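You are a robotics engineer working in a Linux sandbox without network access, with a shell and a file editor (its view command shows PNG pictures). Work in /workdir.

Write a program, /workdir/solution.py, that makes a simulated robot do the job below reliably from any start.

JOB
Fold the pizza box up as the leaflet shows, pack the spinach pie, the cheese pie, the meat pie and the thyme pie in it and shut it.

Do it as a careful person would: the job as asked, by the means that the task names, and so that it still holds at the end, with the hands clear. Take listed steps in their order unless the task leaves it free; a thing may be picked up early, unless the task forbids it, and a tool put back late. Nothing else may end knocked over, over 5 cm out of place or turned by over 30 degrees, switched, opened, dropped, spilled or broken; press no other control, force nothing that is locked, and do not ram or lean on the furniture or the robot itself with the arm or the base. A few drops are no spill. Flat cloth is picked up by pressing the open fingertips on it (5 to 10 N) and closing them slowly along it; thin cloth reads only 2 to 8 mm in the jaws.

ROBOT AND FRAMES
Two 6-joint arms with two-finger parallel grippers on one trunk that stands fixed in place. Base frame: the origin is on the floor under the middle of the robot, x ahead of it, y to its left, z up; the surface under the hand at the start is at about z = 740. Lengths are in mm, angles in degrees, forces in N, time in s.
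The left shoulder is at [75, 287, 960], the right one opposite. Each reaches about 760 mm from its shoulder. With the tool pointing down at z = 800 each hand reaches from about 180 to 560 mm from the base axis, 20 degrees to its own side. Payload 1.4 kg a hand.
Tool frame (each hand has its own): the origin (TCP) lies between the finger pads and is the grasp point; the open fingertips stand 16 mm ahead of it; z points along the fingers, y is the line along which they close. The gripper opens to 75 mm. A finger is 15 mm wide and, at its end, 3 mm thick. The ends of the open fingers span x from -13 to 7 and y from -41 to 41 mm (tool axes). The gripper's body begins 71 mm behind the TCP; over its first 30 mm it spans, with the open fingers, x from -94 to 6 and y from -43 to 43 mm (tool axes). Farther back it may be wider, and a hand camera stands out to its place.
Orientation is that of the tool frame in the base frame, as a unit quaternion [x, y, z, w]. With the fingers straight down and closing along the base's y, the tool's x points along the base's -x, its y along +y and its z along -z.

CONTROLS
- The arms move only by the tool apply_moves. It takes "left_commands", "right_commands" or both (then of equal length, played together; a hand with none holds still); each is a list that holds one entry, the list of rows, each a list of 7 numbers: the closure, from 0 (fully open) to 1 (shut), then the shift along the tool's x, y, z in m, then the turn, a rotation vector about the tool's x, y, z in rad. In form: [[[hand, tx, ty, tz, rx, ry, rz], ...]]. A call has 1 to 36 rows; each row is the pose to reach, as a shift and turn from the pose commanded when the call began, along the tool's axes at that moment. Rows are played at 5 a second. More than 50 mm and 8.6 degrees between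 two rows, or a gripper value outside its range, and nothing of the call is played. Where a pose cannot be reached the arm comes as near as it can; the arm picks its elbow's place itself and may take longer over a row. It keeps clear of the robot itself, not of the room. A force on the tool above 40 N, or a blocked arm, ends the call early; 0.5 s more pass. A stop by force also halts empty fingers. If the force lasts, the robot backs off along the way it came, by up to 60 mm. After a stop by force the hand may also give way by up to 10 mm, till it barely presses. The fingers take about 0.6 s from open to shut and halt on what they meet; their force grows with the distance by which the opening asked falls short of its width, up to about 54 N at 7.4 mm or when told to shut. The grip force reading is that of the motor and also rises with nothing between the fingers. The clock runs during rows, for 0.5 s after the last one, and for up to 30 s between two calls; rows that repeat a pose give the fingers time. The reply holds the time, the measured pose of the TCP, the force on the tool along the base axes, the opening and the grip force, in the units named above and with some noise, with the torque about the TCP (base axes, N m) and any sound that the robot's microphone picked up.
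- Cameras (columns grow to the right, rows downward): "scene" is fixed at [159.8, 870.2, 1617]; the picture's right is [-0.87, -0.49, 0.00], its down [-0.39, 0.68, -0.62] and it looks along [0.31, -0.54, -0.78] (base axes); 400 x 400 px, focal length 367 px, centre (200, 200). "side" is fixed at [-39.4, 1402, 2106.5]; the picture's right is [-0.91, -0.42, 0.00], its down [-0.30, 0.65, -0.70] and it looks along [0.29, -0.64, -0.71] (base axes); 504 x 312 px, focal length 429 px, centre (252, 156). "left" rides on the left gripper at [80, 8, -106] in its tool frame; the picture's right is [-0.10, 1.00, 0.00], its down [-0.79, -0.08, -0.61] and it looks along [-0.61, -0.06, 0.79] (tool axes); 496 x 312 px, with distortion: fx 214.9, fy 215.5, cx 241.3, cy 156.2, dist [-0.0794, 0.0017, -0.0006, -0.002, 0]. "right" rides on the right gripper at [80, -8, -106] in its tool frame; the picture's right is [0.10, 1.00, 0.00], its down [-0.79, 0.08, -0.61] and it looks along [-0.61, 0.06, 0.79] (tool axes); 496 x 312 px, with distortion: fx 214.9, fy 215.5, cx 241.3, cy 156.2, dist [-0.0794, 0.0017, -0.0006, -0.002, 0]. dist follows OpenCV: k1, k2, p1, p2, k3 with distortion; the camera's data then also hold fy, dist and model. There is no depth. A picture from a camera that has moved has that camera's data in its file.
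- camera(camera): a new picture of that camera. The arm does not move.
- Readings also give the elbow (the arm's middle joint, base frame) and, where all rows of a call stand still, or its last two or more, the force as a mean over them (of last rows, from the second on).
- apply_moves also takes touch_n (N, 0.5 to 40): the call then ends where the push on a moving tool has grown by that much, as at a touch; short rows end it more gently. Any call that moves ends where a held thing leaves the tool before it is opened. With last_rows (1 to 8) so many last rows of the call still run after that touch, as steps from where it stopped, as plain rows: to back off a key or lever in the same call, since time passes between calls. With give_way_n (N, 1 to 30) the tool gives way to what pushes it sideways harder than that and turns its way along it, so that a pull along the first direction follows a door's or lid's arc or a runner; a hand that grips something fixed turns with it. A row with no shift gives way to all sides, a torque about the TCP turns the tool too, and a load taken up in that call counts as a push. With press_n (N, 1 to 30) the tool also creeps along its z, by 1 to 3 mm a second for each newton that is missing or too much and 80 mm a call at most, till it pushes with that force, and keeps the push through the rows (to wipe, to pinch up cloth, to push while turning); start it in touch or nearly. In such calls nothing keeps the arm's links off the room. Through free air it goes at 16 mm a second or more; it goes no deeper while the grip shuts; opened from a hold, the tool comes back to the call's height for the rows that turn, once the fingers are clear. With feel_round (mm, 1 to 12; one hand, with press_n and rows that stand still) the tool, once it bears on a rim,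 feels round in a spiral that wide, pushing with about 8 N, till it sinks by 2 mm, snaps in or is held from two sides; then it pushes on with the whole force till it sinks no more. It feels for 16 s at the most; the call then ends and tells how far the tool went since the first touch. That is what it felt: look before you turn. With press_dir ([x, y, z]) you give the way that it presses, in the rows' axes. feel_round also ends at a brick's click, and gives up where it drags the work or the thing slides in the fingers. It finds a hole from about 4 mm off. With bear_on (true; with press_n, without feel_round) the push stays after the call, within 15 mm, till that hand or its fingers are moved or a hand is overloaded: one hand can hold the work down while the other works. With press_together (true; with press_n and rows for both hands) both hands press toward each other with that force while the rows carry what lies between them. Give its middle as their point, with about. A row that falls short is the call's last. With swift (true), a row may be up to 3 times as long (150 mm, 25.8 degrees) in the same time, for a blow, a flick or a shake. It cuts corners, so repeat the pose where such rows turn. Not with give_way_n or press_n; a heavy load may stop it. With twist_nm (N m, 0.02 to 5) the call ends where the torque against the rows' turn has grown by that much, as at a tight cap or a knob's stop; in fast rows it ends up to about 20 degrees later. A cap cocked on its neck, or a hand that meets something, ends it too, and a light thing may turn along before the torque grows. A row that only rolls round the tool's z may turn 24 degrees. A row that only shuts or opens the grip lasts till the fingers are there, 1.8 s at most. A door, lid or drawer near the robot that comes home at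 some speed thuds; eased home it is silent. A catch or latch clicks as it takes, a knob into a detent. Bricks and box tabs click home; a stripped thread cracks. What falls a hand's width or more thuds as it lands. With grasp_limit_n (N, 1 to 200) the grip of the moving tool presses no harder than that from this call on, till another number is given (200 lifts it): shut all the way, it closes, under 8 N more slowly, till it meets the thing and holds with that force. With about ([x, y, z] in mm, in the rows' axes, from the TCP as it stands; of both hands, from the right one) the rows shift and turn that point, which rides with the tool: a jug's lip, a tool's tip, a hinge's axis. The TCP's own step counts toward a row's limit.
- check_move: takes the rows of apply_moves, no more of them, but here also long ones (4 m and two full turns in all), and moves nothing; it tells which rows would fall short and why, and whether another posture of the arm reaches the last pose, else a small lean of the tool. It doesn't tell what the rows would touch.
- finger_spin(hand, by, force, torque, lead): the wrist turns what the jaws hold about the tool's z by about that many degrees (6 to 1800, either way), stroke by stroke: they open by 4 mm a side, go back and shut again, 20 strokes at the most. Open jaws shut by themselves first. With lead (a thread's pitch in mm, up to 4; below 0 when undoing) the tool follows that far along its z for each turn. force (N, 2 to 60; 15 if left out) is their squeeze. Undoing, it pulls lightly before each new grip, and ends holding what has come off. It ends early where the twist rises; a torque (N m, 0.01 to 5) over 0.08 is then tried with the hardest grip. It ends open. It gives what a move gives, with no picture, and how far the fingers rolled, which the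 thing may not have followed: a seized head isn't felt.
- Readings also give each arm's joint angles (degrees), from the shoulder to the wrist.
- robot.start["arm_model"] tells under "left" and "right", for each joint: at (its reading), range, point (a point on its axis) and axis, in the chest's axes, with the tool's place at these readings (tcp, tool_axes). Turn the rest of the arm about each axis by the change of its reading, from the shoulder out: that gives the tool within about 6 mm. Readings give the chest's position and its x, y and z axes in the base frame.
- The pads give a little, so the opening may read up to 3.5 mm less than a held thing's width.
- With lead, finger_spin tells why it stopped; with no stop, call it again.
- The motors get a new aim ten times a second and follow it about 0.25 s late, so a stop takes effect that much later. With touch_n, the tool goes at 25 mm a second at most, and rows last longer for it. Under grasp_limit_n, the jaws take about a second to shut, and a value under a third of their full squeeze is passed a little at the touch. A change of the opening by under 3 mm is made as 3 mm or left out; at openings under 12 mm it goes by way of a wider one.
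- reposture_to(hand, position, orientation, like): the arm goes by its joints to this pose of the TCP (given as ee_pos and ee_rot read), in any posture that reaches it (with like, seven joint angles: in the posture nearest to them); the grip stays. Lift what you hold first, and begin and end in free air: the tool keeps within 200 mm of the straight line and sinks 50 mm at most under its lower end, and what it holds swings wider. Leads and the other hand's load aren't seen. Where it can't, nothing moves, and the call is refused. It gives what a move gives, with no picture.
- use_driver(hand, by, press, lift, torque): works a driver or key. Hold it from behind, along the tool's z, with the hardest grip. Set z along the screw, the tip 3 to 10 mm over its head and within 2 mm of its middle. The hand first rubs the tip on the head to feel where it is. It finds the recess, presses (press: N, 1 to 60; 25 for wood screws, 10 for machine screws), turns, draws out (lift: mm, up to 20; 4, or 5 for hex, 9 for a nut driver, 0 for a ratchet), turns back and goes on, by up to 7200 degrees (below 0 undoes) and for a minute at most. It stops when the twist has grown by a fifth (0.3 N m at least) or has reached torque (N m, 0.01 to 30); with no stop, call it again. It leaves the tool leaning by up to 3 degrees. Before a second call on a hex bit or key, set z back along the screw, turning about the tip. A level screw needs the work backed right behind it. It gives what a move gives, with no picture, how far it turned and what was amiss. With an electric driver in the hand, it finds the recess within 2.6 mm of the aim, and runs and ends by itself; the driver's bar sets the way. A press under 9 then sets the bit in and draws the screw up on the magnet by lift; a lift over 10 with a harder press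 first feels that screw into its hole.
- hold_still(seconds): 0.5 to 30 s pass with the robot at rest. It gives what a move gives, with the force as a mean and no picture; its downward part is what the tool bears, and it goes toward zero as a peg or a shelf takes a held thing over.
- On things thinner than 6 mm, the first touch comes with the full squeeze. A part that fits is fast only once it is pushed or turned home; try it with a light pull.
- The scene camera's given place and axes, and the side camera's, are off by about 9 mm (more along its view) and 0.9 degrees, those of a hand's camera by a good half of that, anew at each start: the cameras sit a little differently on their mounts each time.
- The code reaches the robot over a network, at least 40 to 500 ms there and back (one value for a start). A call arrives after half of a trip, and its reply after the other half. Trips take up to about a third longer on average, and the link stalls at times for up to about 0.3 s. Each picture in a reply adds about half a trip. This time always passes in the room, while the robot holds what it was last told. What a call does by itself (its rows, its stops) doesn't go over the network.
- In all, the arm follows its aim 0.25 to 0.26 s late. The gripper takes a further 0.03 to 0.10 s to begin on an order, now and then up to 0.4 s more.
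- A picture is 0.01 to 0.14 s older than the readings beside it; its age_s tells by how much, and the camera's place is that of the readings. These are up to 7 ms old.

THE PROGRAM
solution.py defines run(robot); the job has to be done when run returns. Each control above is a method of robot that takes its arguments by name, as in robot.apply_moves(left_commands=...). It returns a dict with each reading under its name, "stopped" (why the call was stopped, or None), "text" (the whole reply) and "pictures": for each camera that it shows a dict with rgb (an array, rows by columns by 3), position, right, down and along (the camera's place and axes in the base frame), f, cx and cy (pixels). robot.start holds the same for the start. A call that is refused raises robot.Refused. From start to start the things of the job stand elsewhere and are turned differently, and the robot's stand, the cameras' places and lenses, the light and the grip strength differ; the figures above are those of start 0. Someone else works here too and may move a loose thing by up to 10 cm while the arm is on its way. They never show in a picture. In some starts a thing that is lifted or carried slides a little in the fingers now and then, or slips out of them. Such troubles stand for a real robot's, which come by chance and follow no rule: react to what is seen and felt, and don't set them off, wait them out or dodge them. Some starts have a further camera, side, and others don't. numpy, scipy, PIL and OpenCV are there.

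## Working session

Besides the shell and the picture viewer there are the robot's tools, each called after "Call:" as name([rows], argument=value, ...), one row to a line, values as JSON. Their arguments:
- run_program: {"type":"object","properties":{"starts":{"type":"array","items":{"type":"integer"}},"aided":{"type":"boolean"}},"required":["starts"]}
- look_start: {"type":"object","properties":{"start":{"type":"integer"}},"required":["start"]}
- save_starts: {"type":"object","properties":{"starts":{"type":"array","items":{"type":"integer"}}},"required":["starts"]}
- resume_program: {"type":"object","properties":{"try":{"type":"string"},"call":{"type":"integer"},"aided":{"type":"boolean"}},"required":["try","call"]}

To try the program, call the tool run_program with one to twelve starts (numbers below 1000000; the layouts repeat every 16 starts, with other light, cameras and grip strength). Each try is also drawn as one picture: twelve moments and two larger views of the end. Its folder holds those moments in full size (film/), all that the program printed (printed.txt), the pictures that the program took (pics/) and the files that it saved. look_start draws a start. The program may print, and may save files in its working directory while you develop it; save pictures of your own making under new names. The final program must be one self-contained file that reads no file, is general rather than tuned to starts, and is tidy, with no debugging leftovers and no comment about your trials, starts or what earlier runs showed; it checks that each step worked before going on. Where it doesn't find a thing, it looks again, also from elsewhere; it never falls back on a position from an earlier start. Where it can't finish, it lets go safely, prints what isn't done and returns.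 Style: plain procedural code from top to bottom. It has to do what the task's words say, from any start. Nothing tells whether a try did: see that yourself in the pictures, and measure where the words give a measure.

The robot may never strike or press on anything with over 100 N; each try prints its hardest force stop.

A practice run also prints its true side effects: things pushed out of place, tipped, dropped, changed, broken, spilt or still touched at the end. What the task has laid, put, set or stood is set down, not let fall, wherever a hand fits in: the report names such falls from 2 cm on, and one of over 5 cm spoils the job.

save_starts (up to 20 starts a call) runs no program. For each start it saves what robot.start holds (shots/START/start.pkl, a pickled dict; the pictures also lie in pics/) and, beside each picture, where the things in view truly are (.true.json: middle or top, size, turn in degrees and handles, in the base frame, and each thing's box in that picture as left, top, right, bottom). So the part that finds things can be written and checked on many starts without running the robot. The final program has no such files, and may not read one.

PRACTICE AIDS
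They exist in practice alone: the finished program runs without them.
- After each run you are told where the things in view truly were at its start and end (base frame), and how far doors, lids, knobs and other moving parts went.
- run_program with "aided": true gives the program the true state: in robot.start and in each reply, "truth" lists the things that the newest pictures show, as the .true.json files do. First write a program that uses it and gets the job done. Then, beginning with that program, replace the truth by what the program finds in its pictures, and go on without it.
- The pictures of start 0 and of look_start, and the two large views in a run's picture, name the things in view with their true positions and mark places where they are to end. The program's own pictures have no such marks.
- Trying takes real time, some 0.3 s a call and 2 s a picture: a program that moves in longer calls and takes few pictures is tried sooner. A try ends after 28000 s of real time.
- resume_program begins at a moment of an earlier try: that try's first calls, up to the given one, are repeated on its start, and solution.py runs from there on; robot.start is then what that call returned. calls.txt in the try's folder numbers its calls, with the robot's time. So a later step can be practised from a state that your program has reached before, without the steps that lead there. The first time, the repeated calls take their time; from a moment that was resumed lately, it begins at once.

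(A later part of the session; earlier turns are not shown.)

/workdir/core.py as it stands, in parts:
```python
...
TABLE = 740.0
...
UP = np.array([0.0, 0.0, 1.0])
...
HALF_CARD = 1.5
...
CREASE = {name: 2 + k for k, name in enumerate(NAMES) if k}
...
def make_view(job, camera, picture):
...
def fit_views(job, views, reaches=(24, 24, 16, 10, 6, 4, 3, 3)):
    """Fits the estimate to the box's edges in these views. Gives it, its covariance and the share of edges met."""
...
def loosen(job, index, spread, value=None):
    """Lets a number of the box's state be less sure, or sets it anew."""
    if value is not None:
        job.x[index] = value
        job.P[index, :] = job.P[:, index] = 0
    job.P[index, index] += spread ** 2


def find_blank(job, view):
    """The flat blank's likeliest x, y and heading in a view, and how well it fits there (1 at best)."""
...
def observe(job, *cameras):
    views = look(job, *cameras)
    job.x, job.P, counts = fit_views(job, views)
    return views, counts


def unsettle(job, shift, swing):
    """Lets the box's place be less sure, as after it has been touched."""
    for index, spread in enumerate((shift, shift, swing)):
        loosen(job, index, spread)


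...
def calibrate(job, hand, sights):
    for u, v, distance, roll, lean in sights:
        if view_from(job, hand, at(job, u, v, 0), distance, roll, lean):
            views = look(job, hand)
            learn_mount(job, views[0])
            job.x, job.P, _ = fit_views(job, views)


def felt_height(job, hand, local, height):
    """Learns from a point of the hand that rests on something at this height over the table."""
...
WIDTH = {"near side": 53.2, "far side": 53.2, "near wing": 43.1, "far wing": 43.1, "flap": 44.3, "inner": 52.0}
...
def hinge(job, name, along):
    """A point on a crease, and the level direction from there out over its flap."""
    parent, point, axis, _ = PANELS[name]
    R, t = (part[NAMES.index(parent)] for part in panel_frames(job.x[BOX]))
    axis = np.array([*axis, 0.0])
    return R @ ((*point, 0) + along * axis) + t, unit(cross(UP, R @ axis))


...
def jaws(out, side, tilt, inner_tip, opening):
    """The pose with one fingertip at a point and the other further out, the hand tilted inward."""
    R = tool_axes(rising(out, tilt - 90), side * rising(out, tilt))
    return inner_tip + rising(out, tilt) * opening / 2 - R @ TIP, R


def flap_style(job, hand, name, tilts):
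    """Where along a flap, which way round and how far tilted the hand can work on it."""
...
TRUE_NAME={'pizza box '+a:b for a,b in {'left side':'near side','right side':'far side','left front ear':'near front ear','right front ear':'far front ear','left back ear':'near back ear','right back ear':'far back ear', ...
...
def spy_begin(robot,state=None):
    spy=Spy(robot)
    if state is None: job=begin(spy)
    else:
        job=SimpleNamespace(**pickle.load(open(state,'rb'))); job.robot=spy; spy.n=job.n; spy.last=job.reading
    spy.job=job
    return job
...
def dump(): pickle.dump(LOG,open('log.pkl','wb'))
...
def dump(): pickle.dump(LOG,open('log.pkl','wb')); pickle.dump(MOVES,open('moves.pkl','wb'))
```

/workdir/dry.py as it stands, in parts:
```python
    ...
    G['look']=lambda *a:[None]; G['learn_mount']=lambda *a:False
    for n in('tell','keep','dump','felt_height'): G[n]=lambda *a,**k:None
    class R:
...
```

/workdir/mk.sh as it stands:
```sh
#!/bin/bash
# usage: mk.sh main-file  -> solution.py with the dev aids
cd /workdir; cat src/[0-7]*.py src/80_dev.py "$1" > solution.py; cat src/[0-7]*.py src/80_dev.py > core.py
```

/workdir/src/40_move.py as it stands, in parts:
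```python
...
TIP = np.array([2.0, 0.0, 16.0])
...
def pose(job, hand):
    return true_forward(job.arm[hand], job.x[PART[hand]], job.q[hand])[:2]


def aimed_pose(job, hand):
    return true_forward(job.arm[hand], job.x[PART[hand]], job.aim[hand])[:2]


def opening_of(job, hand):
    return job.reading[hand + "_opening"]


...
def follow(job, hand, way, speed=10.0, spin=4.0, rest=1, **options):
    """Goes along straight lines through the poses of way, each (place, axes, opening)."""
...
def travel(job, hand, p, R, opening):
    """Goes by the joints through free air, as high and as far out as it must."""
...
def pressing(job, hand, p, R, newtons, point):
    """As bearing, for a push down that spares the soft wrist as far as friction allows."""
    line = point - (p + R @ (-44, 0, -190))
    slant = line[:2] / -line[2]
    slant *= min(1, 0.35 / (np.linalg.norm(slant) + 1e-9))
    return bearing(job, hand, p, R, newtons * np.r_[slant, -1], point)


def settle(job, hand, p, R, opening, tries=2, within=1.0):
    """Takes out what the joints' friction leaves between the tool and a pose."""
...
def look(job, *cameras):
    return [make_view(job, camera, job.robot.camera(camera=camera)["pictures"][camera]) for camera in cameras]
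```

```bash
cd /workdir; cat e10.py | head -60; grep -n "tips" runs/017_start11/printed.txt | cut -c1-220 | head -30
```

```text
def stage(job,h,phi0,tilt,N=20,S=12,hold=0,side=-1,close=False):
    B=heading(job); r=53.2; o=-B[:,0]; c=at(job,-96.5,-30,0); a=1
    g0=min(75,r*np.cos(np.radians(phi0))+18)
    p,R,I=tilted(c,o,8,0,g0,side)
    follow(job,h,[(p+UP*70,R,g0)],rest=2,spin=7,speed=20); loosen(job,0,6);loosen(job,1,4);loosen(job,2,2); loosen(job,CREASE['near side'],3,phi0); observe(job,'left','scene'); 
    B=heading(job); o=-B[:,0]; c=at(job,-96.5,-30,0); p,R,I=tilted(c,o,8,-2,g0,side)
    follow(job,h,[(p+UP*7,R,g0)],speed=12); settle(job,h,p+UP*7,R,g0)
    g=r*np.cos(np.radians(phi0))
    follow(job,h,[(p-UP*6,R,g0)],speed=8,rest=1)
    follow(job,h,[(p-UP*6,R,max(g-8,0))],speed=8,rest=3,grasp_limit_n=S); tell(job,h,'touch')
    way=[]
    for th in np.linspace(0,tilt,int(tilt/4)+2):
        p,R,I=tilted(c,o,a,th,g,side); way.append((*bearing(job,h,p,R,-N*UP,I),max(g-8,0)))
    follow(job,h,way,speed=10,spin=4,rest=1); tell(job,h,'tilt %d'%tilt,'scene')
    if close:
        way=[]
        for g in np.linspace(g,3,8):
            p,R,I=tilted(c,o,a,th,g,side); way.append((*bearing(job,h,p,R,-N*UP,I),max(g-10,0)))
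        follow(job,h,way,speed=6,spin=3,rest=3); tell(job,h,'closed','scene')
    for k in range(hold//30): note(job,job.robot.hold_still(seconds=30))
    if hold: print('held',hold,truly(job,'near side'))
    p,R,I=tilted(c,o,a+2,th,60,side)
    follow(job,h,[(*bearing(job,h,p,R,-8*UP,I),60)],speed=8)
    p,R,I=tilted(c,o,a+4,0,60,side)
    follow(job,h,[(*bearing(job,h,p,R,-8*UP,I),60),(p+UP*10,R,60),(p+UP*70,R,60)],speed=12,spin=5,rest=2)
    s=truly(job,'near side'); print('   set',s); return s
def run(robot):
    job=spy_begin(robot,'/workdir/runs/016_start11/state_72.pkl'); h='left'
    try:
        s=stage(job,h,19,28,hold=30)
        s=stage(job,h,s,47-s,hold=90)
        s=stage(job,h,s,30,close=True)
        keep(job)
        s=stage(job,h,s,30,close=True,hold=30)
        keep(job)
    finally: dump()
1:#80 touch tips [-143.3  -30.5    2.4] [-101.4  -30.5    4.1] lag [ 0.2 -0.5  7.4] [ 0.1 -0.3 -0.1] F [-0.7 -0.3  2.7] op 42.0 4.5
2:#81 tilt 28 tips [-136.5  -30.9   22.3] [-99.3 -31.4   2.8] lag [ 3.5 -0.7 41.4] [ 1.6 -0.9  1.1] F [ 0.1 -1.1 15.2] op 42.0 4.0 T: ns=52.0 | [488.0, 213.0, 741.0] 6.0 tilt 0
5:#95 touch tips [-139.3  -30.6    1.4] [-98.8 -30.7   3.3] lag [ 1.8 -0.7  6.5] [-0.1 -0.7 -0.1] F [-0.5 -0.5  3.2] op 40.5 6.0
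6:#96 tilt 19 tips [-137.   -31.3   14.2] [-98.6 -31.6   1.2] lag [13.4 -2.5 35.5] [ 0.9 -3.7  0.6] F [-0.6  0.2 15.7] op 40.5 5.6 T: ns=51.8 | [491.0, 214.0, 741.0] 7.0 tilt 0
10:#111 touch tips [-139.8  -31.2    1.7] [-99.5 -31.3   3.3] lag [ 1.3 -1.3  6.6] [ 0.1 -0.4 -0.1] F [-1.6 -0.   5.1] op 40.3 7.5
11:#112 tilt 30 tips [-132.6  -31.1   20.3] [-97.7 -31.8   0.5] lag [ 2.5 -1.1 42.3] [ 1.9 -0.5  0.9] F [-0.1  0.2 15.3] op 40.1 5.8 T: ns=63.6 | [493.0, 215.0, 741.0] 7.0 tilt 0
12:#114 closed tips [-129.1  -29.7   22.3] [-96.5 -29.9   0.3] lag [-17.8   0.2  57. ] [2.8 5.3 1.4] F [-2.3 -0.5 17.8] op 39.3 12.0 T: ns=68.8 | [493.0, 215.0, 741.0] 7.0 tilt 0
15:#126 touch tips [-131.5  -31.    -0.9] [-96. -31.   1.] lag [ 5.  -1.   4.1] [-0.2 -1.1 -0. ] F [-0.7 -0.2  3.6] op 35.5 3.5
17:#127 tilt 30 tips [-130.8  -30.1   10. ] [-96.6 -30.2   1.4] lag [0. 0. 0.] [0. 0. 0.] F [ 1.  -0.3  2.6] op 35.3 1.9 T: ns=60.9 | [496.0, 216.0, 741.0] 7.0 tilt 0
18:#129 closed tips [-93.8 -33.2  -1.2] [-91.2 -33.2  -2.6] lag [ 1.5 -2.8 45.1] [1.5 0.3 1.8] F [ 0.8 -1.  15.6] op 2.9 34.3 T: ns=114.8 | [499.0, 216.0, 741.0] 8.0 tilt 0
```

```bash
cd /workdir; cat > e12.py <<'EOF'
def truth_of(job,name):
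    look(job,'scene')
    for k in range(2):
        for t in job.robot.cam.get('truth') or []:
            if TRUE_NAME.get(t['name'])==name: return t['now']
        look(job,'left')
    return np.nan
def attempt(job,hand,name,style,S,N,spin,light=7,bias=-3.3):
    along, side, tilt = style
    width=WIDTH[name]; wide=min(75,width+20)
    crease,out=hinge(job,name,along)
    p,R=jaws(out,side,bias,crease-10*out+HALF_CARD*UP,wide)
    travel(job,hand,p+55*UP,R,wide); unsettle(job,1.5,.3); observe(job,hand)
    crease,out=hinge(job,name,along)
    p,R=jaws(out,side,bias,crease-10*out+HALF_CARD*UP,wide)
    follow(job,hand,[(p+8*UP,R,wide)],speed=14); settle(job,hand,p+8*UP,R,wide,within=1.5)
    aim,axes=aimed_pose(job,hand); off=aim-p-8*UP; off[2]=0
    pp,RR=pressing(job,hand,p-2*UP,R,light,p+R@TIP)
    follow(job,hand,[(pp+off,RR,wide)],speed=6)
    a=pose(job,hand); t0=np.degrees(np.arcsin(a[1][2,1]*side)); z0=(a[0]+a[1]@TIP)[2]-TABLE
    felt_height(job,hand,TIP,1.2)
    narrow=width-8
    pp,RR=pressing(job,hand,p,R,light,p+R@TIP)
    follow(job,hand,[(pp+off,RR,narrow)],rest=6,grasp_limit_n=S)
    o1,g1=opening_of(job,hand),job.reading[hand+'_grip_force']
    a=pose(job,hand); t1=np.degrees(np.arcsin(a[1][2,1]*side)); ui=(a[0]+a[1]@TIP-crease)@out-o1/2
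    corner=crease+HALF_CARD*UP
    way=[(*pressing(job,hand,*jaws(out,side,angle,corner,width-3),N,corner),narrow) for angle in np.linspace(bias,tilt,int((tilt-bias)/spin)+2)]
    follow(job,hand,way[:1],speed=15,rest=1)
    o2,g2=opening_of(job,hand),job.reading[hand+'_grip_force']
    st=follow(job,hand,way[1:],speed=45,spin=8.3,rest=8)
    o3,g3=opening_of(job,hand),job.reading[hand+'_grip_force']
    up=truth_of(job,name)
    p,R=jaws(out,side,tilt,corner,width-3)
    follow(job,hand,[(p,R,narrow)],speed=20,spin=6,rest=0)
    follow(job,hand,[(*jaws(out,side,tilt,corner+2*UP,wide),wide)],rest=2)
    follow(job,hand,[(*jaws(out,side,0,corner-8*out+60*UP,wide),wide)],speed=14,spin=7)
    rest=truth_of(job,name)
    print(f'{name} S{S} N{N} w{spin} tilt{tilt}: t0 {t0:.1f} z0 {z0:.1f} t1 {t1:.1f} ui {ui:.1f} op {o1-width:.1f}/{g1} {o2-width:.1f}/{g2} {o3-width:.1f}/{g3} up {up:.0f} rest {rest:.0f}',st or '')
    loosen(job,CREASE[name],3,rest if np.isfinite(rest) else 5); unsettle(job,4,1.2)
    return rest
def run(robot):
    job=spy_begin(robot); h='left'
    try:
        v=make_view(job,'scene',robot.start['pictures']['scene'])
        job.x[:3]=find_blank(job,v)[0]; job.x,job.P,c=fit_views(job,[v])
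        calibrate(job,h,[(0,60,330,0,0),(0,200,300,50,0),(0,-60,300,-60,0),(-40,30,260,-90,10),(-40,30,260,90,10)])
        V=[(14,16,8),(24,20,8),(9,12,8),(14,16,3),(35,22,8),(24,20,3)]
        k=int(job.x[0]/10)
        for name in('near side','far side','near wing','far wing','flap'):
            st=flap_style(job,h,name,(45,38,30))
            if not st: print(name,'no style'); continue
            k+=1
            try:
                for i in range(2):
                    if attempt(job,h,name,st,*V[k%len(V)])>12: break
            except Failed as e: print(name,e)
    finally: dump()
EOF
./mk.sh e12.py; sed -i "s/for n in('tell','keep','dump','felt_height'): G\[n\]=lambda \*a,\*\*k:None/for n in('tell','keep','dump','felt_height'): G[n]=lambda *a,**k:None\n    G['truth_of']=lambda *a:20/" dry.py; python3 dry.py 0 6 8 9 10 15 7 4 -v | cut -c1-60
```

```text
0 dry ok, seconds 79.8 cpu 2
near side S9 N12 w8 tilt38: t0 -1.7 z0 -6.7 t1 -1.7 ui 12.7 
far side S14 N16 w3 tilt45: t0 -6.9 z0 -25.5 t1 -6.9 ui -12.
near wing S35 N22 w8 tilt30: t0 -1.3 z0 -13.9 t1 -1.3 ui 12.
far wing no style
flap no style

6 dry ok, seconds 119.6 cpu 2
near side S24 N20 w3 tilt45: t0 -1.8 z0 -4.9 t1 -1.8 ui 11.7
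far side S14 N16 w8 tilt45: t0 -6.4 z0 -18.9 t1 -6.4 ui -11.
near wing S24 N20 w8 tilt45: t0 -1.8 z0 -9.7 t1 -1.8 ui 10.8
far wing S9 N12 w8 tilt45: t0 -6.5 z0 -23.5 t1 -6.5 ui -9.4 
flap S14 N16 w3 tilt45: t0 -6.1 z0 -23.7 t1 -6.2 ui -7.5 op 

8 dry ok, seconds 98.0 cpu 1
near side S24 N20 w3 tilt45: t0 -2.4 z0 -7.9 t1 -2.4 ui 8.2 
far side S14 N16 w8 tilt45: t0 -6.2 z0 -17.4 t1 -6.2 ui -9.4
near wing no style
far wing S24 N20 w8 tilt45: t0 -6.1 z0 -14.8 t1 -6.1 ui -9.6
flap S9 N12 w8 tilt45: t0 -5.1 z0 -14.2 t1 -5.1 ui -4.6 op -

9 dry ok, seconds 101.8 cpu 1
near side no style
far side S14 N16 w8 tilt45: t0 -6.5 z0 -21.2 t1 -6.5 ui -10.
near wing S24 N20 w8 tilt45: t0 -1.8 z0 -7.3 t1 -1.8 ui 11.3
far wing S9 N12 w8 tilt45: t0 -6.1 z0 -18.7 t1 -6.1 ui -11.3
flap S14 N16 w3 tilt45: t0 -5.3 z0 -16.0 t1 -5.3 ui -5.1 op 

10 dry ok, seconds 113.4 cpu 1
near side S24 N20 w3 tilt45: t0 -2.1 z0 -5.3 t1 -2.1 ui 10.7
far side S14 N16 w8 tilt45: t0 -6.8 z0 -24.5 t1 -6.8 ui -10.
near wing S24 N20 w8 tilt45: t0 -2.1 z0 -5.5 t1 -2.0 ui 11.0
far wing S9 N12 w8 tilt45: t0 -6.4 z0 -21.6 t1 -6.4 ui -12.2
flap S14 N16 w3 tilt45: t0 -5.2 z0 -18.0 t1 -5.2 ui -4.5 op 

15 dry ok, seconds 114.2 cpu 1
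near side S9 N12 w8 tilt38: t0 -1.7 z0 -6.8 t1 -1.7 ui 12.7 
far side S14 N16 w3 tilt45: t0 -6.8 z0 -25.8 t1 -6.8 ui -12.
near wing S35 N22 w8 tilt30: t0 -1.3 z0 -10.2 t1 -1.3 ui 13.
far wing S24 N20 w3 tilt45: t0 -6.6 z0 -26.2 t1 -6.7 ui -13.
flap S14 N16 w8 tilt45: t0 -5.7 z0 -21.4 t1 -5.8 ui -6.2 op 

7 dry ok, seconds 121.4 cpu 1
near side S14 N16 w3 tilt45: t0 -1.9 z0 -6.0 t1 -1.9 ui 11.9
far side S35 N22 w8 tilt45: t0 -6.8 z0 -24.1 t1 -6.8 ui -12.
near wing S24 N20 w3 tilt38: t0 -1.4 z0 -11.1 t1 -1.4 ui 12.
far wing S14 N16 w8 tilt45: t0 -6.5 z0 -25.9 t1 -6.5 ui -12.
flap S24 N20 w8 tilt45: t0 -6.0 z0 -23.1 t1 -6.0 ui -7.1 op 

4 dry ok, seconds 95.4 cpu 1
near side S14 N16 w3 tilt45: t0 -2.3 z0 -9.9 t1 -2.3 ui 8.4 
far side S35 N22 w8 tilt45: t0 -6.3 z0 -22.5 t1 -6.3 ui -8.5
near wing no style
far wing S24 N20 w3 tilt45: t0 -6.0 z0 -13.9 t1 -6.0 ui -10.
flap S14 N16 w8 tilt45: t0 -4.4 z0 -11.6 t1 -4.4 ui -1.5 op 
```

Call:
run_program(starts=[6,10,15,7], aided=true)

```text
start 6: the program ran to its end; ended at 255 s after 257 calls; force stops 0; side effects: none; picture: runs/021_start6/film.png
truly, at the start (base frame, mm): pizza box middle [338.0, 367.0, 741.0], turned 17.0 degrees; spinach pie middle [380.0, -98.0, 754.0], turned 47.0 degrees; pizza box inside top [338.0, 368.0, 743.0], turned 17.0 degrees; cheese pie middle [380.0, 18.0, 753.0], turned -141.0 degrees; meat pie middle [441.0, -48.0, 753.0], turned 38.0 degrees; thyme pie middle [323.0, -35.0, 753.0], turned 51.0 degrees; pizza box left front ear middle [258.0, 209.0, 741.0], turned to -0.0 degrees (shut 90.0, open 0.0); pizza box front wall middle [376.0, 244.0, 741.0], turned to -0.0 degrees (shut 90.0, open 0.0); pizza box wall top middle [385.0, 215.0, 741.0], turned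 to -0.0 degrees (shut 90.0, open 0.0); pizza box left side middle [221.0, 331.0, 741.0], turned to 0.0 degrees (shut 90.0, open 0.0); pizza box inner wall middle [393.0, 187.0, 741.0], turned to -0.0 degrees (shut 90.0, open 0.0); small baking tin middle [382.0, -42.0, 746.0], turned 43.0 degrees; pizza box right front ear middle [493.0, 281.0, 741.0], turned to -0.0 degrees (shut 90.0, open 0.0); pizza box right side middle [456.0, 403.0, 741.0], turned to 0.0 degrees (shut 90.0, open 0.0); pizza box left back ear middle [184.0, 453.0, 741.0], turned to 0.0 degrees (shut 90.0, open 0.0); pizza box back wall middle [301.0, 489.0, 741.0], turned to -0.0 degrees (shut 90.0, open 0.0)
truly, at the end (base frame, mm): pizza box middle [333.0, 359.0, 741.0], turned 16.0 degrees; spinach pie middle [380.0, -98.0, 754.0], turned 47.0 degrees; pizza box inside top [333.0, 361.0, 743.0], turned 16.0 degrees; cheese pie middle [380.0, 18.0, 753.0], turned -141.0 degrees; meat pie middle [441.0, -48.0, 753.0], turned 38.0 degrees; thyme pie middle [323.0, -35.0, 753.0], turned 51.0 degrees; pizza box lid flap middle [230.0, 714.0, 742.0], turned to 0.0 degrees (shut 90.0, open 0.0); pizza box lid middle [263.0, 600.0, 742.0], turned to -0.0 degrees (shut 90.0, open 0.0); pizza box right lid wing middle [370.0, 636.0, 742.0], turned to 0.1 degrees (shut 90.0, open 0.0); pizza box left lid wing middle [153.0, 572.0, 741.0], turned to -0.0 degrees (shut 90.0, open 0.0); pizza box back wall middle [297.0, 482.0, 742.0], turned to 0.0 degrees (shut 90.0, open 0.0); small baking tin middle [382.0, -42.0, 746.0], turned 43.0 degrees; pizza box right back ear middle [416.0, 516.0, 742.0], turned to 0.0 degrees (shut 90.0, open 0.0); pizza box left back ear middle [179.0, 447.0, 742.0],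 turned to 0.1 degrees (shut 90.0, open 0.0); pizza box inner wall middle [386.0, 179.0, 742.0], turned to 0.0 degrees (shut 90.0, open 0.0); pizza box left front ear middle [251.0, 202.0, 742.0], turned to 0.1 degrees (shut 90.0, open 0.0)
truly, parts that move: pizza box left front ear turns from 90 (shut) to 0 (open) degrees: -0 at the start, -0 to 0.1 on the way, 0.1 at the end; pizza box front wall turns from 90 (shut) to 0 (open) degrees: -0 at the start, -0 to 0.1 on the way, 0.1 at the end; pizza box wall top turns from 90 (shut) to 0 (open) degrees: -0 at the start, -0 to -0 on the way, 0 at the end; pizza box left side turns from 90 (shut) to 0 (open) degrees: 0 at the start, 0 to 0.6 on the way, 0.6 at the end; pizza box inner wall turns from 90 (shut) to 0 (open) degrees: -0 at the start, -0 to -0 on the way, 0 at the end; pizza box right front ear turns from 90 (shut) to 0 (open) degrees: -0 at the start, -0 to -0 on the way, 0 at the end; pizza box right side turns from 90 (shut) to 0 (open) degrees: 0 at the start, 0 to 0 on the way, 0 at the end; pizza box left back ear turns from 90 (shut) to 0 (open) degrees: 0 at the start, 0 to 0.1 on the way, 0.1 at the end
near side S14 N16 w8 tilt45: t0 -2.3 z0 -0.9 t1 -2.8 ui 8.6 op -6.2/3.0 -6.4/2.4 -7.1/0.1 up 0 rest 0 
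near side S14 N16 w8 tilt45: t0 -2.6 z0 0.8 t1 -2.8 ui 5.6 op -4.7/3.9 -6.6/5.8 -8.1/0.0 up 0 rest 0 
far side S24 N20 w8 tilt45: t0 -4.1 z0 0.0 t1 -2.9 ui 5.5 op -7.1/2.5 -7.1/3.1 -8.1/0.0 up 0 rest 0 
far side S24 N20 w8 tilt45: t0 -3.7 z0 0.7 t1 -2.8 ui 4.3 op -6.4/2.3 -6.6/2.2 -7.6/0.0 up 0 rest 0 
near wing S9 N12 w8 tilt38: t0 -2.3 z0 -3.2 t1 -2.9 ui 5.9 op -4.2/7.1 -6.1/9.5 -8.1/0.0 up -0 rest 0 
near wing S9 N12 w8 tilt38: t0 -2.7 z0 -0.7 t1 -3.1 ui 4.5 op -3.7/4.6 -7.6/5.9 -9.0/0.1 up -0 rest -0 
far wing S14 N16 w3 tilt45: t0 -3.8 z0 0.1 t1 -3.4 ui 2.8 op -5.2/2.7 -7.6/2.2 -8.8/0.1 up 0 rest 0 
far wing S14 N16 w3 tilt45: t0 -3.9 z0 0.3 t1 -3.3 ui 3.0 op -7.1/2.0 -7.3/1.5 -8.3/0.1 up 0 rest 0 
flap S35 N22 w8 tilt45: t0 -3.8 z0 1.1 t1 -3.3 ui 5.4 op -7.6/1.4 -7.6/1.2 -8.5/0.1 up 0 rest 0 
flap S35 N22 w8 tilt45: t0 -3.8 z0 0.8 t1 -3.0 ui 4.9 op -7.6/3.9 -7.6/4.1 -9.3/0.0 up 0 rest 0

start 10: the program ran to its end; ended at 259 s after 255 calls; force stops 0; side effects: none; picture: runs/021_start10/film.png
truly, at the start (base frame, mm): pizza box middle [417.0, 198.0, 741.0], turned 7.0 degrees; spinach pie middle [574.0, -129.0, 754.0], turned -25.0 degrees; pizza box inside top [416.0, 199.0, 743.0], turned 7.0 degrees; cheese pie middle [683.0, -93.0, 753.0], turned 147.0 degrees; meat pie middle [640.0, -171.0, 753.0], turned -34.0 degrees; thyme pie middle [615.0, -55.0, 753.0], turned -21.0 degrees; pizza box left side middle [294.0, 183.0, 741.0], turned to 0.0 degrees (shut 90.0, open 0.0); pizza box left front ear middle [310.0, 56.0, 741.0], turned to -0.0 degrees (shut 90.0, open 0.0); pizza box front wall middle [432.0, 70.0, 741.0], turned to -0.0 degrees (shut 90.0, open 0.0); pizza box wall top middle [436.0, 41.0, 741.0], turned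 to -0.0 degrees (shut 90.0, open 0.0); pizza box left back ear middle [279.0, 309.0, 741.0], turned to 0.0 degrees (shut 90.0, open 0.0); pizza box back wall middle [401.0, 325.0, 741.0], turned to -0.0 degrees (shut 90.0, open 0.0); pizza box inner wall middle [439.0, 12.0, 741.0], turned to 0.0 degrees (shut 90.0, open 0.0); pizza box right side middle [539.0, 213.0, 741.0], turned to 0.0 degrees (shut 90.0, open 0.0); red tin middle [460.0, -680.0, 760.0], turned -96.0 degrees; pizza box right front ear middle [554.0, 86.0, 741.0], turned to -0.0 degrees (shut 90.0, open 0.0)
truly, at the end (base frame, mm): pizza box middle [414.0, 189.0, 742.0], turned 8.0 degrees; spinach pie middle [574.0, -129.0, 754.0], turned -25.0 degrees; pizza box inside top [414.0, 191.0, 743.0], turned 8.0 degrees; cheese pie middle [683.0, -93.0, 753.0], turned 147.0 degrees; meat pie middle [640.0, -171.0, 753.0], turned -34.0 degrees; thyme pie middle [615.0, -55.0, 753.0], turned -21.0 degrees; pizza box lid flap middle [364.0, 555.0, 742.0], turned to 0.0 degrees (shut 90.0, open 0.0); pizza box lid middle [380.0, 438.0, 741.0], turned to -0.0 degrees (shut 90.0, open 0.0); pizza box left lid wing middle [268.0, 426.0, 742.0], turned to 0.1 degrees (shut 90.0, open 0.0); pizza box right lid wing middle [492.0, 457.0, 742.0], turned to 0.1 degrees (shut 90.0, open 0.0); pizza box back wall middle [397.0, 316.0, 741.0], turned to 0.0 degrees (shut 90.0, open 0.0); red tin middle [460.0, -680.0, 760.0], turned -96.0 degrees; pizza box left back ear middle [275.0, 299.0, 742.0], turned to 0.3 degrees (shut 90.0, open 0.0); pizza box right back ear middle [519.0, 332.0, 742.0], turned to 0.2 degrees (shut 90.0, open 0.0); green tin middle [350.0, -850.0, 760.0], turned -87.0 degrees; pizza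 box left side middle [292.0, 172.0, 742.0], turned to 0.0 degrees (shut 90.0, open 0.0)
truly, parts that move: pizza box left side turns from 90 (shut) to 0 (open) degrees: 0 at the start, 0 to 0.5 on the way, 0 at the end; pizza box left front ear turns from 90 (shut) to 0 (open) degrees: -0 at the start, -0 to 0.1 on the way, 0.1 at the end; pizza box front wall turns from 90 (shut) to 0 (open) degrees: -0 at the start, -0 to 0.2 on the way, 0.1 at the end; pizza box wall top turns from 90 (shut) to 0 (open) degrees: -0 at the start, -0 to -0 on the way, 0 at the end; pizza box left back ear turns from 90 (shut) to 0 (open) degrees: 0 at the start, 0 to 0.3 on the way, 0.3 at the end; pizza box back wall turns from 90 (shut) to 0 (open) degrees: -0 at the start, -0.1 to 0.1 on the way, 0 at the end; pizza box inner wall turns from 90 (shut) to 0 (open) degrees: 0 at the start, 0 to 0 on the way, 0 at the end; pizza box right side turns from 90 (shut) to 0 (open) degrees: 0 at the start, 0 to 0.3 on the way, 0.1 at the end
near side S24 N20 w8 tilt45: t0 -2.6 z0 -0.1 t1 -2.8 ui 8.0 op -7.2/8.7 -8.4/3.8 -9.6/0.1 up 0 rest 0 
near side S24 N20 w8 tilt45: t0 -2.4 z0 0.5 t1 -2.8 ui 8.2 op -7.6/4.4 -7.6/4.4 -9.0/0.1 up 0 rest 0 
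far side S9 N12 w8 tilt45: t0 -3.9 z0 0.5 t1 -2.9 ui 5.5 op -7.4/1.6 -7.4/1.9 -8.0/0.0 up 0 rest 0 
far side S9 N12 w8 tilt45: t0 -3.7 z0 1.0 t1 -2.9 ui 4.5 op -6.0/3.9 -6.4/3.1 -9.4/0.1 up 0 rest 0 
near wing S14 N16 w3 tilt38: t0 -2.3 z0 -0.5 t1 -2.9 ui 6.6 op -7.9/3.0 -7.9/2.9 -8.7/0.1 up 0 rest 0 
near wing S14 N16 w3 tilt38: t0 -2.3 z0 0.2 t1 -2.9 ui 5.9 op -6.3/0.8 -6.5/0.8 -6.9/0.1 up 0 rest 0 
far wing S35 N22 w8 tilt45: t0 -4.3 z0 -0.4 t1 -3.2 ui 1.5 op -7.3/2.5 -7.3/2.8 -8.3/0.1 up 0 rest 0 
far wing S35 N22 w8 tilt45: t0 -4.1 z0 0.1 t1 -3.4 ui 1.9 op -7.9/3.3 -7.9/2.9 -9.1/0.0 up 0 rest 0 
flap S24 N20 w3 tilt45: t0 -3.8 z0 -0.0 t1 -3.2 ui 3.8 op -7.5/2.0 -7.5/1.7 -8.7/0.1 up 0 rest 0 
flap S24 N20 w3 tilt45: t0 -3.7 z0 0.6 t1 -3.1 ui 3.2 op -7.1/0.0 -7.1/0.0 -7.7/0.0 up 0 rest 0

start 15: the program ran to its end; ended at 254 s after 269 calls; force stops 0; side effects: none; picture: runs/021_start15/film.png
truly, at the start (base frame, mm): pizza box middle [445.0, 303.0, 741.0], turned 9.0 degrees; spinach pie middle [423.0, -107.0, 754.0], turned -16.0 degrees; pizza box inside top [444.0, 304.0, 743.0], turned 9.0 degrees; cheese pie middle [525.0, -54.0, 753.0], turned 156.0 degrees; meat pie middle [495.0, -139.0, 753.0], turned -25.0 degrees; thyme pie middle [452.0, -28.0, 753.0], turned -12.0 degrees; pizza box left side middle [323.0, 283.0, 741.0], turned to 0.0 degrees (shut 90.0, open 0.0); pizza box left front ear middle [344.0, 157.0, 741.0], turned to -0.0 degrees (shut 90.0, open 0.0); pizza box front wall middle [465.0, 176.0, 741.0], turned to -0.0 degrees (shut 90.0, open 0.0); pizza box left back ear middle [303.0, 409.0, 741.0], turned to 0.0 degrees (shut 90.0, open 0.0); pizza box wall top middle [470.0, 146.0, 741.0], turned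 to -0.0 degrees (shut 90.0, open 0.0); pizza box inner wall middle [475.0, 117.0, 741.0], turned to 0.0 degrees (shut 90.0, open 0.0); pizza box back wall middle [424.0, 429.0, 741.0], turned to -0.0 degrees (shut 90.0, open 0.0); pizza box right side middle [566.0, 322.0, 741.0], turned to 0.0 degrees (shut 90.0, open 0.0); pizza box right front ear middle [587.0, 196.0, 741.0], turned to -0.0 degrees (shut 90.0, open 0.0); pizza box left lid wing middle [292.0, 536.0, 741.0], turned to 0.0 degrees (shut 90.0, open 0.0)
truly, at the end (base frame, mm): pizza box middle [418.0, 284.0, 741.0], turned 10.0 degrees; spinach pie middle [423.0, -107.0, 754.0], turned -16.0 degrees; pizza box inside top [418.0, 286.0, 743.0], turned 10.0 degrees; cheese pie middle [525.0, -54.0, 753.0], turned 156.0 degrees; meat pie middle [495.0, -139.0, 753.0], turned -25.0 degrees; thyme pie middle [452.0, -28.0, 753.0], turned -12.0 degrees; pizza box lid flap middle [355.0, 649.0, 742.0], turned to 0.0 degrees (shut 90.0, open 0.0); pizza box lid middle [375.0, 532.0, 742.0], turned to -0.1 degrees (shut 90.0, open 0.0); pizza box left lid wing middle [263.0, 516.0, 742.0], turned to -0.1 degrees (shut 90.0, open 0.0); pizza box right lid wing middle [486.0, 555.0, 742.0], turned to 0.0 degrees (shut 90.0, open 0.0); pizza box back wall middle [396.0, 411.0, 742.0], turned to 0.1 degrees (shut 90.0, open 0.0); pizza box left back ear middle [275.0, 389.0, 742.0], turned to 0.1 degrees (shut 90.0, open 0.0); pizza box right back ear middle [518.0, 431.0, 742.0], turned to 0.2 degrees (shut 90.0, open 0.0); pizza box left side middle [297.0, 263.0, 742.0], turned to 0.6 degrees (shut 90.0, open 0.0); red tin middle [510.0, -680.0, 760.0], turned -96.0 degrees; pizza box right side middle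 [540.0, 306.0, 742.0], turned to 0.1 degrees (shut 90.0, open 0.0)
truly, parts that move: pizza box left side turns from 90 (shut) to 0 (open) degrees: 0 at the start, 0 to 0.7 on the way, 0.6 at the end; pizza box left front ear turns from 90 (shut) to 0 (open) degrees: -0 at the start, -0 to -0 on the way, 0 at the end; pizza box front wall turns from 90 (shut) to 0 (open) degrees: -0 at the start, -0 to 0.1 on the way, 0 at the end; pizza box left back ear turns from 90 (shut) to 0 (open) degrees: 0 at the start, 0 to 0.1 on the way, 0.1 at the end; pizza box wall top turns from 90 (shut) to 0 (open) degrees: -0 at the start, -0 to -0 on the way, 0 at the end; pizza box inner wall turns from 90 (shut) to 0 (open) degrees: 0 at the start, 0 to 0 on the way, 0 at the end; pizza box back wall turns from 90 (shut) to 0 (open) degrees: -0 at the start, -0 to 0.1 on the way, 0.1 at the end; pizza box right side turns from 90 (shut) to 0 (open) degrees: 0 at the start, 0 to 0.4 on the way, 0.1 at the end
near side S14 N16 w3 tilt38: t0 -2.6 z0 -0.4 t1 -3.2 ui -2.6 op 12.0/8.6 12.0/15.4 -7.5/0.1 up 0 rest 0 
near side S14 N16 w3 tilt38: t0 -2.7 z0 0.4 t1 -3.1 ui -4.9 op 9.8/9.2 9.8/8.4 -9.3/0.1 up 1 rest 1 
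far side S35 N22 w8 tilt45: t0 -2.6 z0 -1.2 t1 -3.1 ui -10.6 op -7.8/0.8 -8.2/0.0 -8.2/0.0 up 0 rest 0 
far side S35 N22 w8 tilt45: t0 -2.7 z0 0.4 t1 -3.0 ui -8.9 op -8.6/0.0 -8.6/0.1 -8.9/0.2 up 0 rest 0 
near wing S24 N20 w3 tilt38: t0 -4.3 z0 -0.2 t1 -4.7 ui 12.0 op -7.8/0.5 -7.8/0.0 -8.2/0.0 up -0 rest -0 
near wing S24 N20 w3 tilt38: t0 -4.1 z0 -0.6 t1 -4.7 ui 11.0 op -7.8/0.6 -7.8/0.1 -8.2/0.1 up -0 rest -0 
far wing S14 N16 w8 tilt45: t0 -2.4 z0 -0.5 t1 -2.4 ui -6.3 op -6.4/0.1 -6.7/0.0 -6.7/0.1 up 0 rest 0 
far wing S14 N16 w8 tilt45: t0 -2.2 z0 0.0 t1 -2.6 ui -7.0 op -7.5/0.3 -7.5/0.1 -7.8/0.0 up 0 rest 0 
flap S24 N20 w8 tilt45: t0 -4.2 z0 1.1 t1 -4.2 ui 1.5 op -7.9/1.0 -7.9/0.3 -8.7/0.0 up 0 rest 0 
flap S24 N20 w8 tilt45: t0 -4.1 z0 1.5 t1 -4.6 ui -2.3 op -7.9/0.4 -7.9/0.2 -8.7/0.2 up 0 rest 0

start 7: the program ran to its end; ended at 207 s after 220 calls; force stops 0; side effects: none; picture: runs/021_start7/film.png
truly, at the start (base frame, mm): pizza box middle [378.0, 158.0, 741.0], turned -20.0 degrees; spinach pie middle [419.0, -172.0, 754.0], turned -114.0 degrees; pizza box inside top [378.0, 160.0, 743.0], turned -20.0 degrees; cheese pie middle [457.0, -281.0, 753.0], turned 58.0 degrees; meat pie middle [377.0, -238.0, 753.0], turned -123.0 degrees; thyme pie middle [494.0, -212.0, 753.0], turned -110.0 degrees; pizza box front wall middle [335.0, 37.0, 741.0], turned to -0.0 degrees (shut 90.0, open 0.0); pizza box wall top middle [325.0, 9.0, 741.0], turned to -0.0 degrees (shut 90.0, open 0.0); pizza box left side middle [262.0, 199.0, 741.0], turned to 0.0 degrees (shut 90.0, open 0.0); pizza box left front ear middle [219.0, 79.0, 741.0], turned to -0.0 degrees (shut 90.0, open 0.0); pizza box inner wall middle [315.0, -19.0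, 741.0], turned to 0.0 degrees (shut 90.0, open 0.0); pizza box right side middle [494.0, 117.0, 741.0], turned to 0.0 degrees (shut 90.0, open 0.0); pizza box right front ear middle [451.0, -4.0, 741.0], turned to -0.0 degrees (shut 90.0, open 0.0); pizza box back wall middle [421.0, 279.0, 741.0], turned to -0.0 degrees (shut 90.0, open 0.0); pizza box left back ear middle [305.0, 319.0, 741.0], turned to 0.0 degrees (shut 90.0, open 0.0); pizza box right back ear middle [537.0, 237.0, 741.0], turned to 0.0 degrees (shut 90.0, open 0.0)
truly, at the end (base frame, mm): pizza box middle [372.0, 153.0, 742.0], turned -20.0 degrees; spinach pie middle [419.0, -172.0, 754.0], turned -114.0 degrees; pizza box inside top [373.0, 155.0, 743.0], turned -20.0 degrees; cheese pie middle [457.0, -281.0, 753.0], turned 58.0 degrees; meat pie middle [377.0, -238.0, 753.0], turned -123.0 degrees; thyme pie middle [494.0, -212.0, 753.0], turned -110.0 degrees; pizza box lid flap middle [500.0, 500.0, 742.0], turned to 0.1 degrees (shut 90.0, open 0.0); pizza box lid middle [459.0, 389.0, 741.0], turned to 0.0 degrees (shut 90.0, open 0.0); pizza box left lid wing middle [354.0, 432.0, 742.0], turned to 0.2 degrees (shut 90.0, open 0.0); pizza box right lid wing middle [566.0, 354.0, 742.0], turned to 0.1 degrees (shut 90.0, open 0.0); pizza box back wall middle [416.0, 274.0, 741.0], turned to -0.0 degrees (shut 90.0, open 0.0); pizza box left back ear middle [303.0, 315.0, 751.0], turned to 0.3 degrees (shut 90.0, open 0.0); pizza box right back ear middle [532.0, 231.0, 742.0], turned to 0.0 degrees (shut 90.0, open 0.0); pizza box left side middle [258.0, 195.0, 751.0], turned to 21.9 degrees (shut 90.0, open 0.0); box leaflet middle [727.0, 199.0, 873.0], turned -88.0 degrees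; small baking tin middle [436.0, -225.0, 746.0], turned -118.0 degrees
truly, parts that move: pizza box front wall turns from 90 (shut) to 0 (open) degrees: -0 at the start, -0 to 0.1 on the way, 0.1 at the end; pizza box wall top turns from 90 (shut) to 0 (open) degrees: -0 at the start, -0 to -0 on the way, -0 at the end; pizza box left side turns from 90 (shut) to 0 (open) degrees: 0 at the start, 0 to 47.8 on the way, 21.9 at the end; pizza box left front ear turns from 90 (shut) to 0 (open) degrees: -0 at the start, -0 to -0 on the way, -0 at the end; pizza box inner wall turns from 90 (shut) to 0 (open) degrees: 0 at the start, 0 to 0 on the way, -0 at the end; pizza box right side turns from 90 (shut) to 0 (open) degrees: 0 at the start, 0 to 0.5 on the way, 0 at the end; pizza box right front ear turns from 90 (shut) to 0 (open) degrees: -0 at the start, -0 to 0.2 on the way, 0.2 at the end; pizza box back wall turns from 90 (shut) to 0 (open) degrees: -0 at the start, -0.1 to 0.2 on the way, -0 at the end
near side S9 N12 w8 tilt45: t0 -2.4 z0 0.2 t1 -2.7 ui 4.7 op -2.2/5.5 -4.9/7.5 -6.4/0.1 up 3 rest 3 
near side S9 N12 w8 tilt45: t0 -2.8 z0 1.0 t1 -2.7 ui 6.3 op -4.0/10.4 -4.0/9.5 -4.6/6.3 up 48 rest 22 
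far side S14 N16 w3 tilt45: t0 -3.9 z0 -1.4 t1 -2.7 ui 4.5 op -4.6/3.6 -7.0/4.8 -8.5/0.0 up 0 rest 0 
far side S14 N16 w3 tilt45: t0 -3.9 z0 0.2 t1 -2.8 ui 5.0 op -7.0/5.0 -7.0/5.0 -8.2/0.1 up 0 rest 0 
near wing S35 N22 w8 tilt38: t0 -2.6 z0 -1.5 t1 -2.8 ui 8.2 op -8.0/1.9 -8.0/1.5 -8.6/0.1 up 0 rest 0 
near wing S35 N22 w8 tilt38: t0 -2.6 z0 -0.1 t1 -2.7 ui 7.5 op -7.7/0.9 -7.7/0.3 -8.3/0.0 up 0 rest 0 
far wing a pose is out of the left arm's reach
flap S14 N16 w8 tilt45: t0 -3.7 z0 -0.8 t1 -3.0 ui 5.1 op -6.2/4.0 -6.2/4.5 -7.4/0.0 up 0 rest 0 
flap S14 N16 w8 tilt45: t0 -3.9 z0 0.4 t1 -2.9 ui 4.1 op -5.0/7.9 -7.1/6.2 -8.9/0.1 up 0 rest 0
```

```bash
cd /workdir
python3 - <<'EOF'
s=open('e12.py').read()
a=s.index('def attempt'); b=s.index('def run')
s=s[:a]+'''def attempt(job,hand,name,style,S,N,spin,share=0.25):
    along, side, tilt = style
    width=WIDTH[name]; wide=min(75,width+30); inset=wide-width-5; bias=-np.degrees(3/wide)
    crease,out=hinge(job,name,along)
    p,R=jaws(out,side,bias,crease-inset*out+HALF_CARD*UP,wide)
    travel(job,hand,p+55*UP,R,wide); unsettle(job,1.5,.3); observe(job,hand)
    crease,out=hinge(job,name,along); corner=crease-inset*out+HALF_CARD*UP
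    p,R=jaws(out,side,bias,corner,wide)
    follow(job,hand,[(p+7*UP,R,wide)],speed=14); settle(job,hand,p+7*UP,R,wide,within=1.2)
    aim,axes=aimed_pose(job,hand)
    follow(job,hand,[(aim-13*UP,axes,wide)],speed=6)
    a=pose(job,hand); t0=np.degrees(np.arcsin(a[1][2,1]*side)); u0=(a[0]+a[1]@TIP-crease)@out+wide/2-width
    felt_height(job,hand,TIP,1.2)
    gap=width+inset; narrow=gap-12
    for k in range(3):
        p,R=jaws(out,side,bias,corner,wide)
        pp,RR=pressing(job,hand,p,R,N,corner+share*wide*out)
        follow(job,hand,[(pp,RR,wide)],speed=14,rest=1)
        follow(job,hand,[(pp,RR,narrow)],rest=4,grasp_limit_n=S)
        o1,g1=opening_of(job,hand),job.reading[hand+'_grip_force']; F=job.reading[hand+'_wrist_force'][2]
        a=pose(job,hand); t1=np.degrees(np.arcsin(a[1][2,1]*side)); ui=(a[0]+a[1]@TIP-crease)@out-o1/2
        way=[(*pressing(job,hand,*jaws(out,side,angle,corner,gap),N,corner),narrow) for angle in np.linspace(bias,tilt,int((tilt-bias)/spin)+2)]
        st=follow(job,hand,way,speed=45,spin=8.3,rest=8)
        o3,g3=opening_of(job,hand),job.reading[hand+'_grip_force']
        a=pose(job,hand); t3=np.degrees(np.arcsin(a[1][2,1]*side)); u3=(a[0]+a[1]@(TIP-(0,side*o3/2,0))-crease)@out
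        up=truth_of(job,name)
        follow(job,hand,[(*pressing(job,hand,*jaws(out,side,tilt,corner,wide),4,corner),wide)],speed=20,spin=6,rest=1)
        follow(job,hand,[(*pressing(job,hand,*jaws(out,side,bias,corner,wide),4,corner),wide)],speed=20,spin=6,rest=1)
        rest=truth_of(job,name)
        print(f'{name} S{S} N{N} w{spin}: t0 {t0:.1f} u0 {u0:.1f} F {F} t1 {t1:.1f} ui {ui:.1f} op {o1-gap:.1f}/{g1} t3 {t3:.0f} u3 {u3:.0f} {o3-gap:.1f}/{g3} up {up:.0f} rest {rest:.0f}',st or '')
        if rest>12: break
    follow(job,hand,[(*jaws(out,side,0,corner+60*UP,wide),wide)],speed=14,spin=7)
    loosen(job,CREASE[name],3,rest if np.isfinite(rest) else 5); unsettle(job,4,1.2)
    return rest
'''+s[b:]
s=s.replace("V=[(14,16,8),(24,20,8),(9,12,8),(14,16,3),(35,22,8),(24,20,3)]","V=[(14,22,7),(18,26,7),(10,18,7),(14,22,3)]").replace("(45,38,30)","(32,26)").replace("range(2):\n                    if attempt","range(1):\n                    if attempt")
open('e12.py','w').write(s)
EOF
./mk.sh e12.py;  python3 dry.py 6 10 15 7 -v | cut -c1-50 | grep -v " S[0-9]"
```

```text
6 dry ok, seconds 117.4 cpu 1

10 dry ok, seconds 117.6 cpu 1

15 dry ok, seconds 111.8 cpu 1

7 dry ok, seconds 118.8 cpu 1
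```

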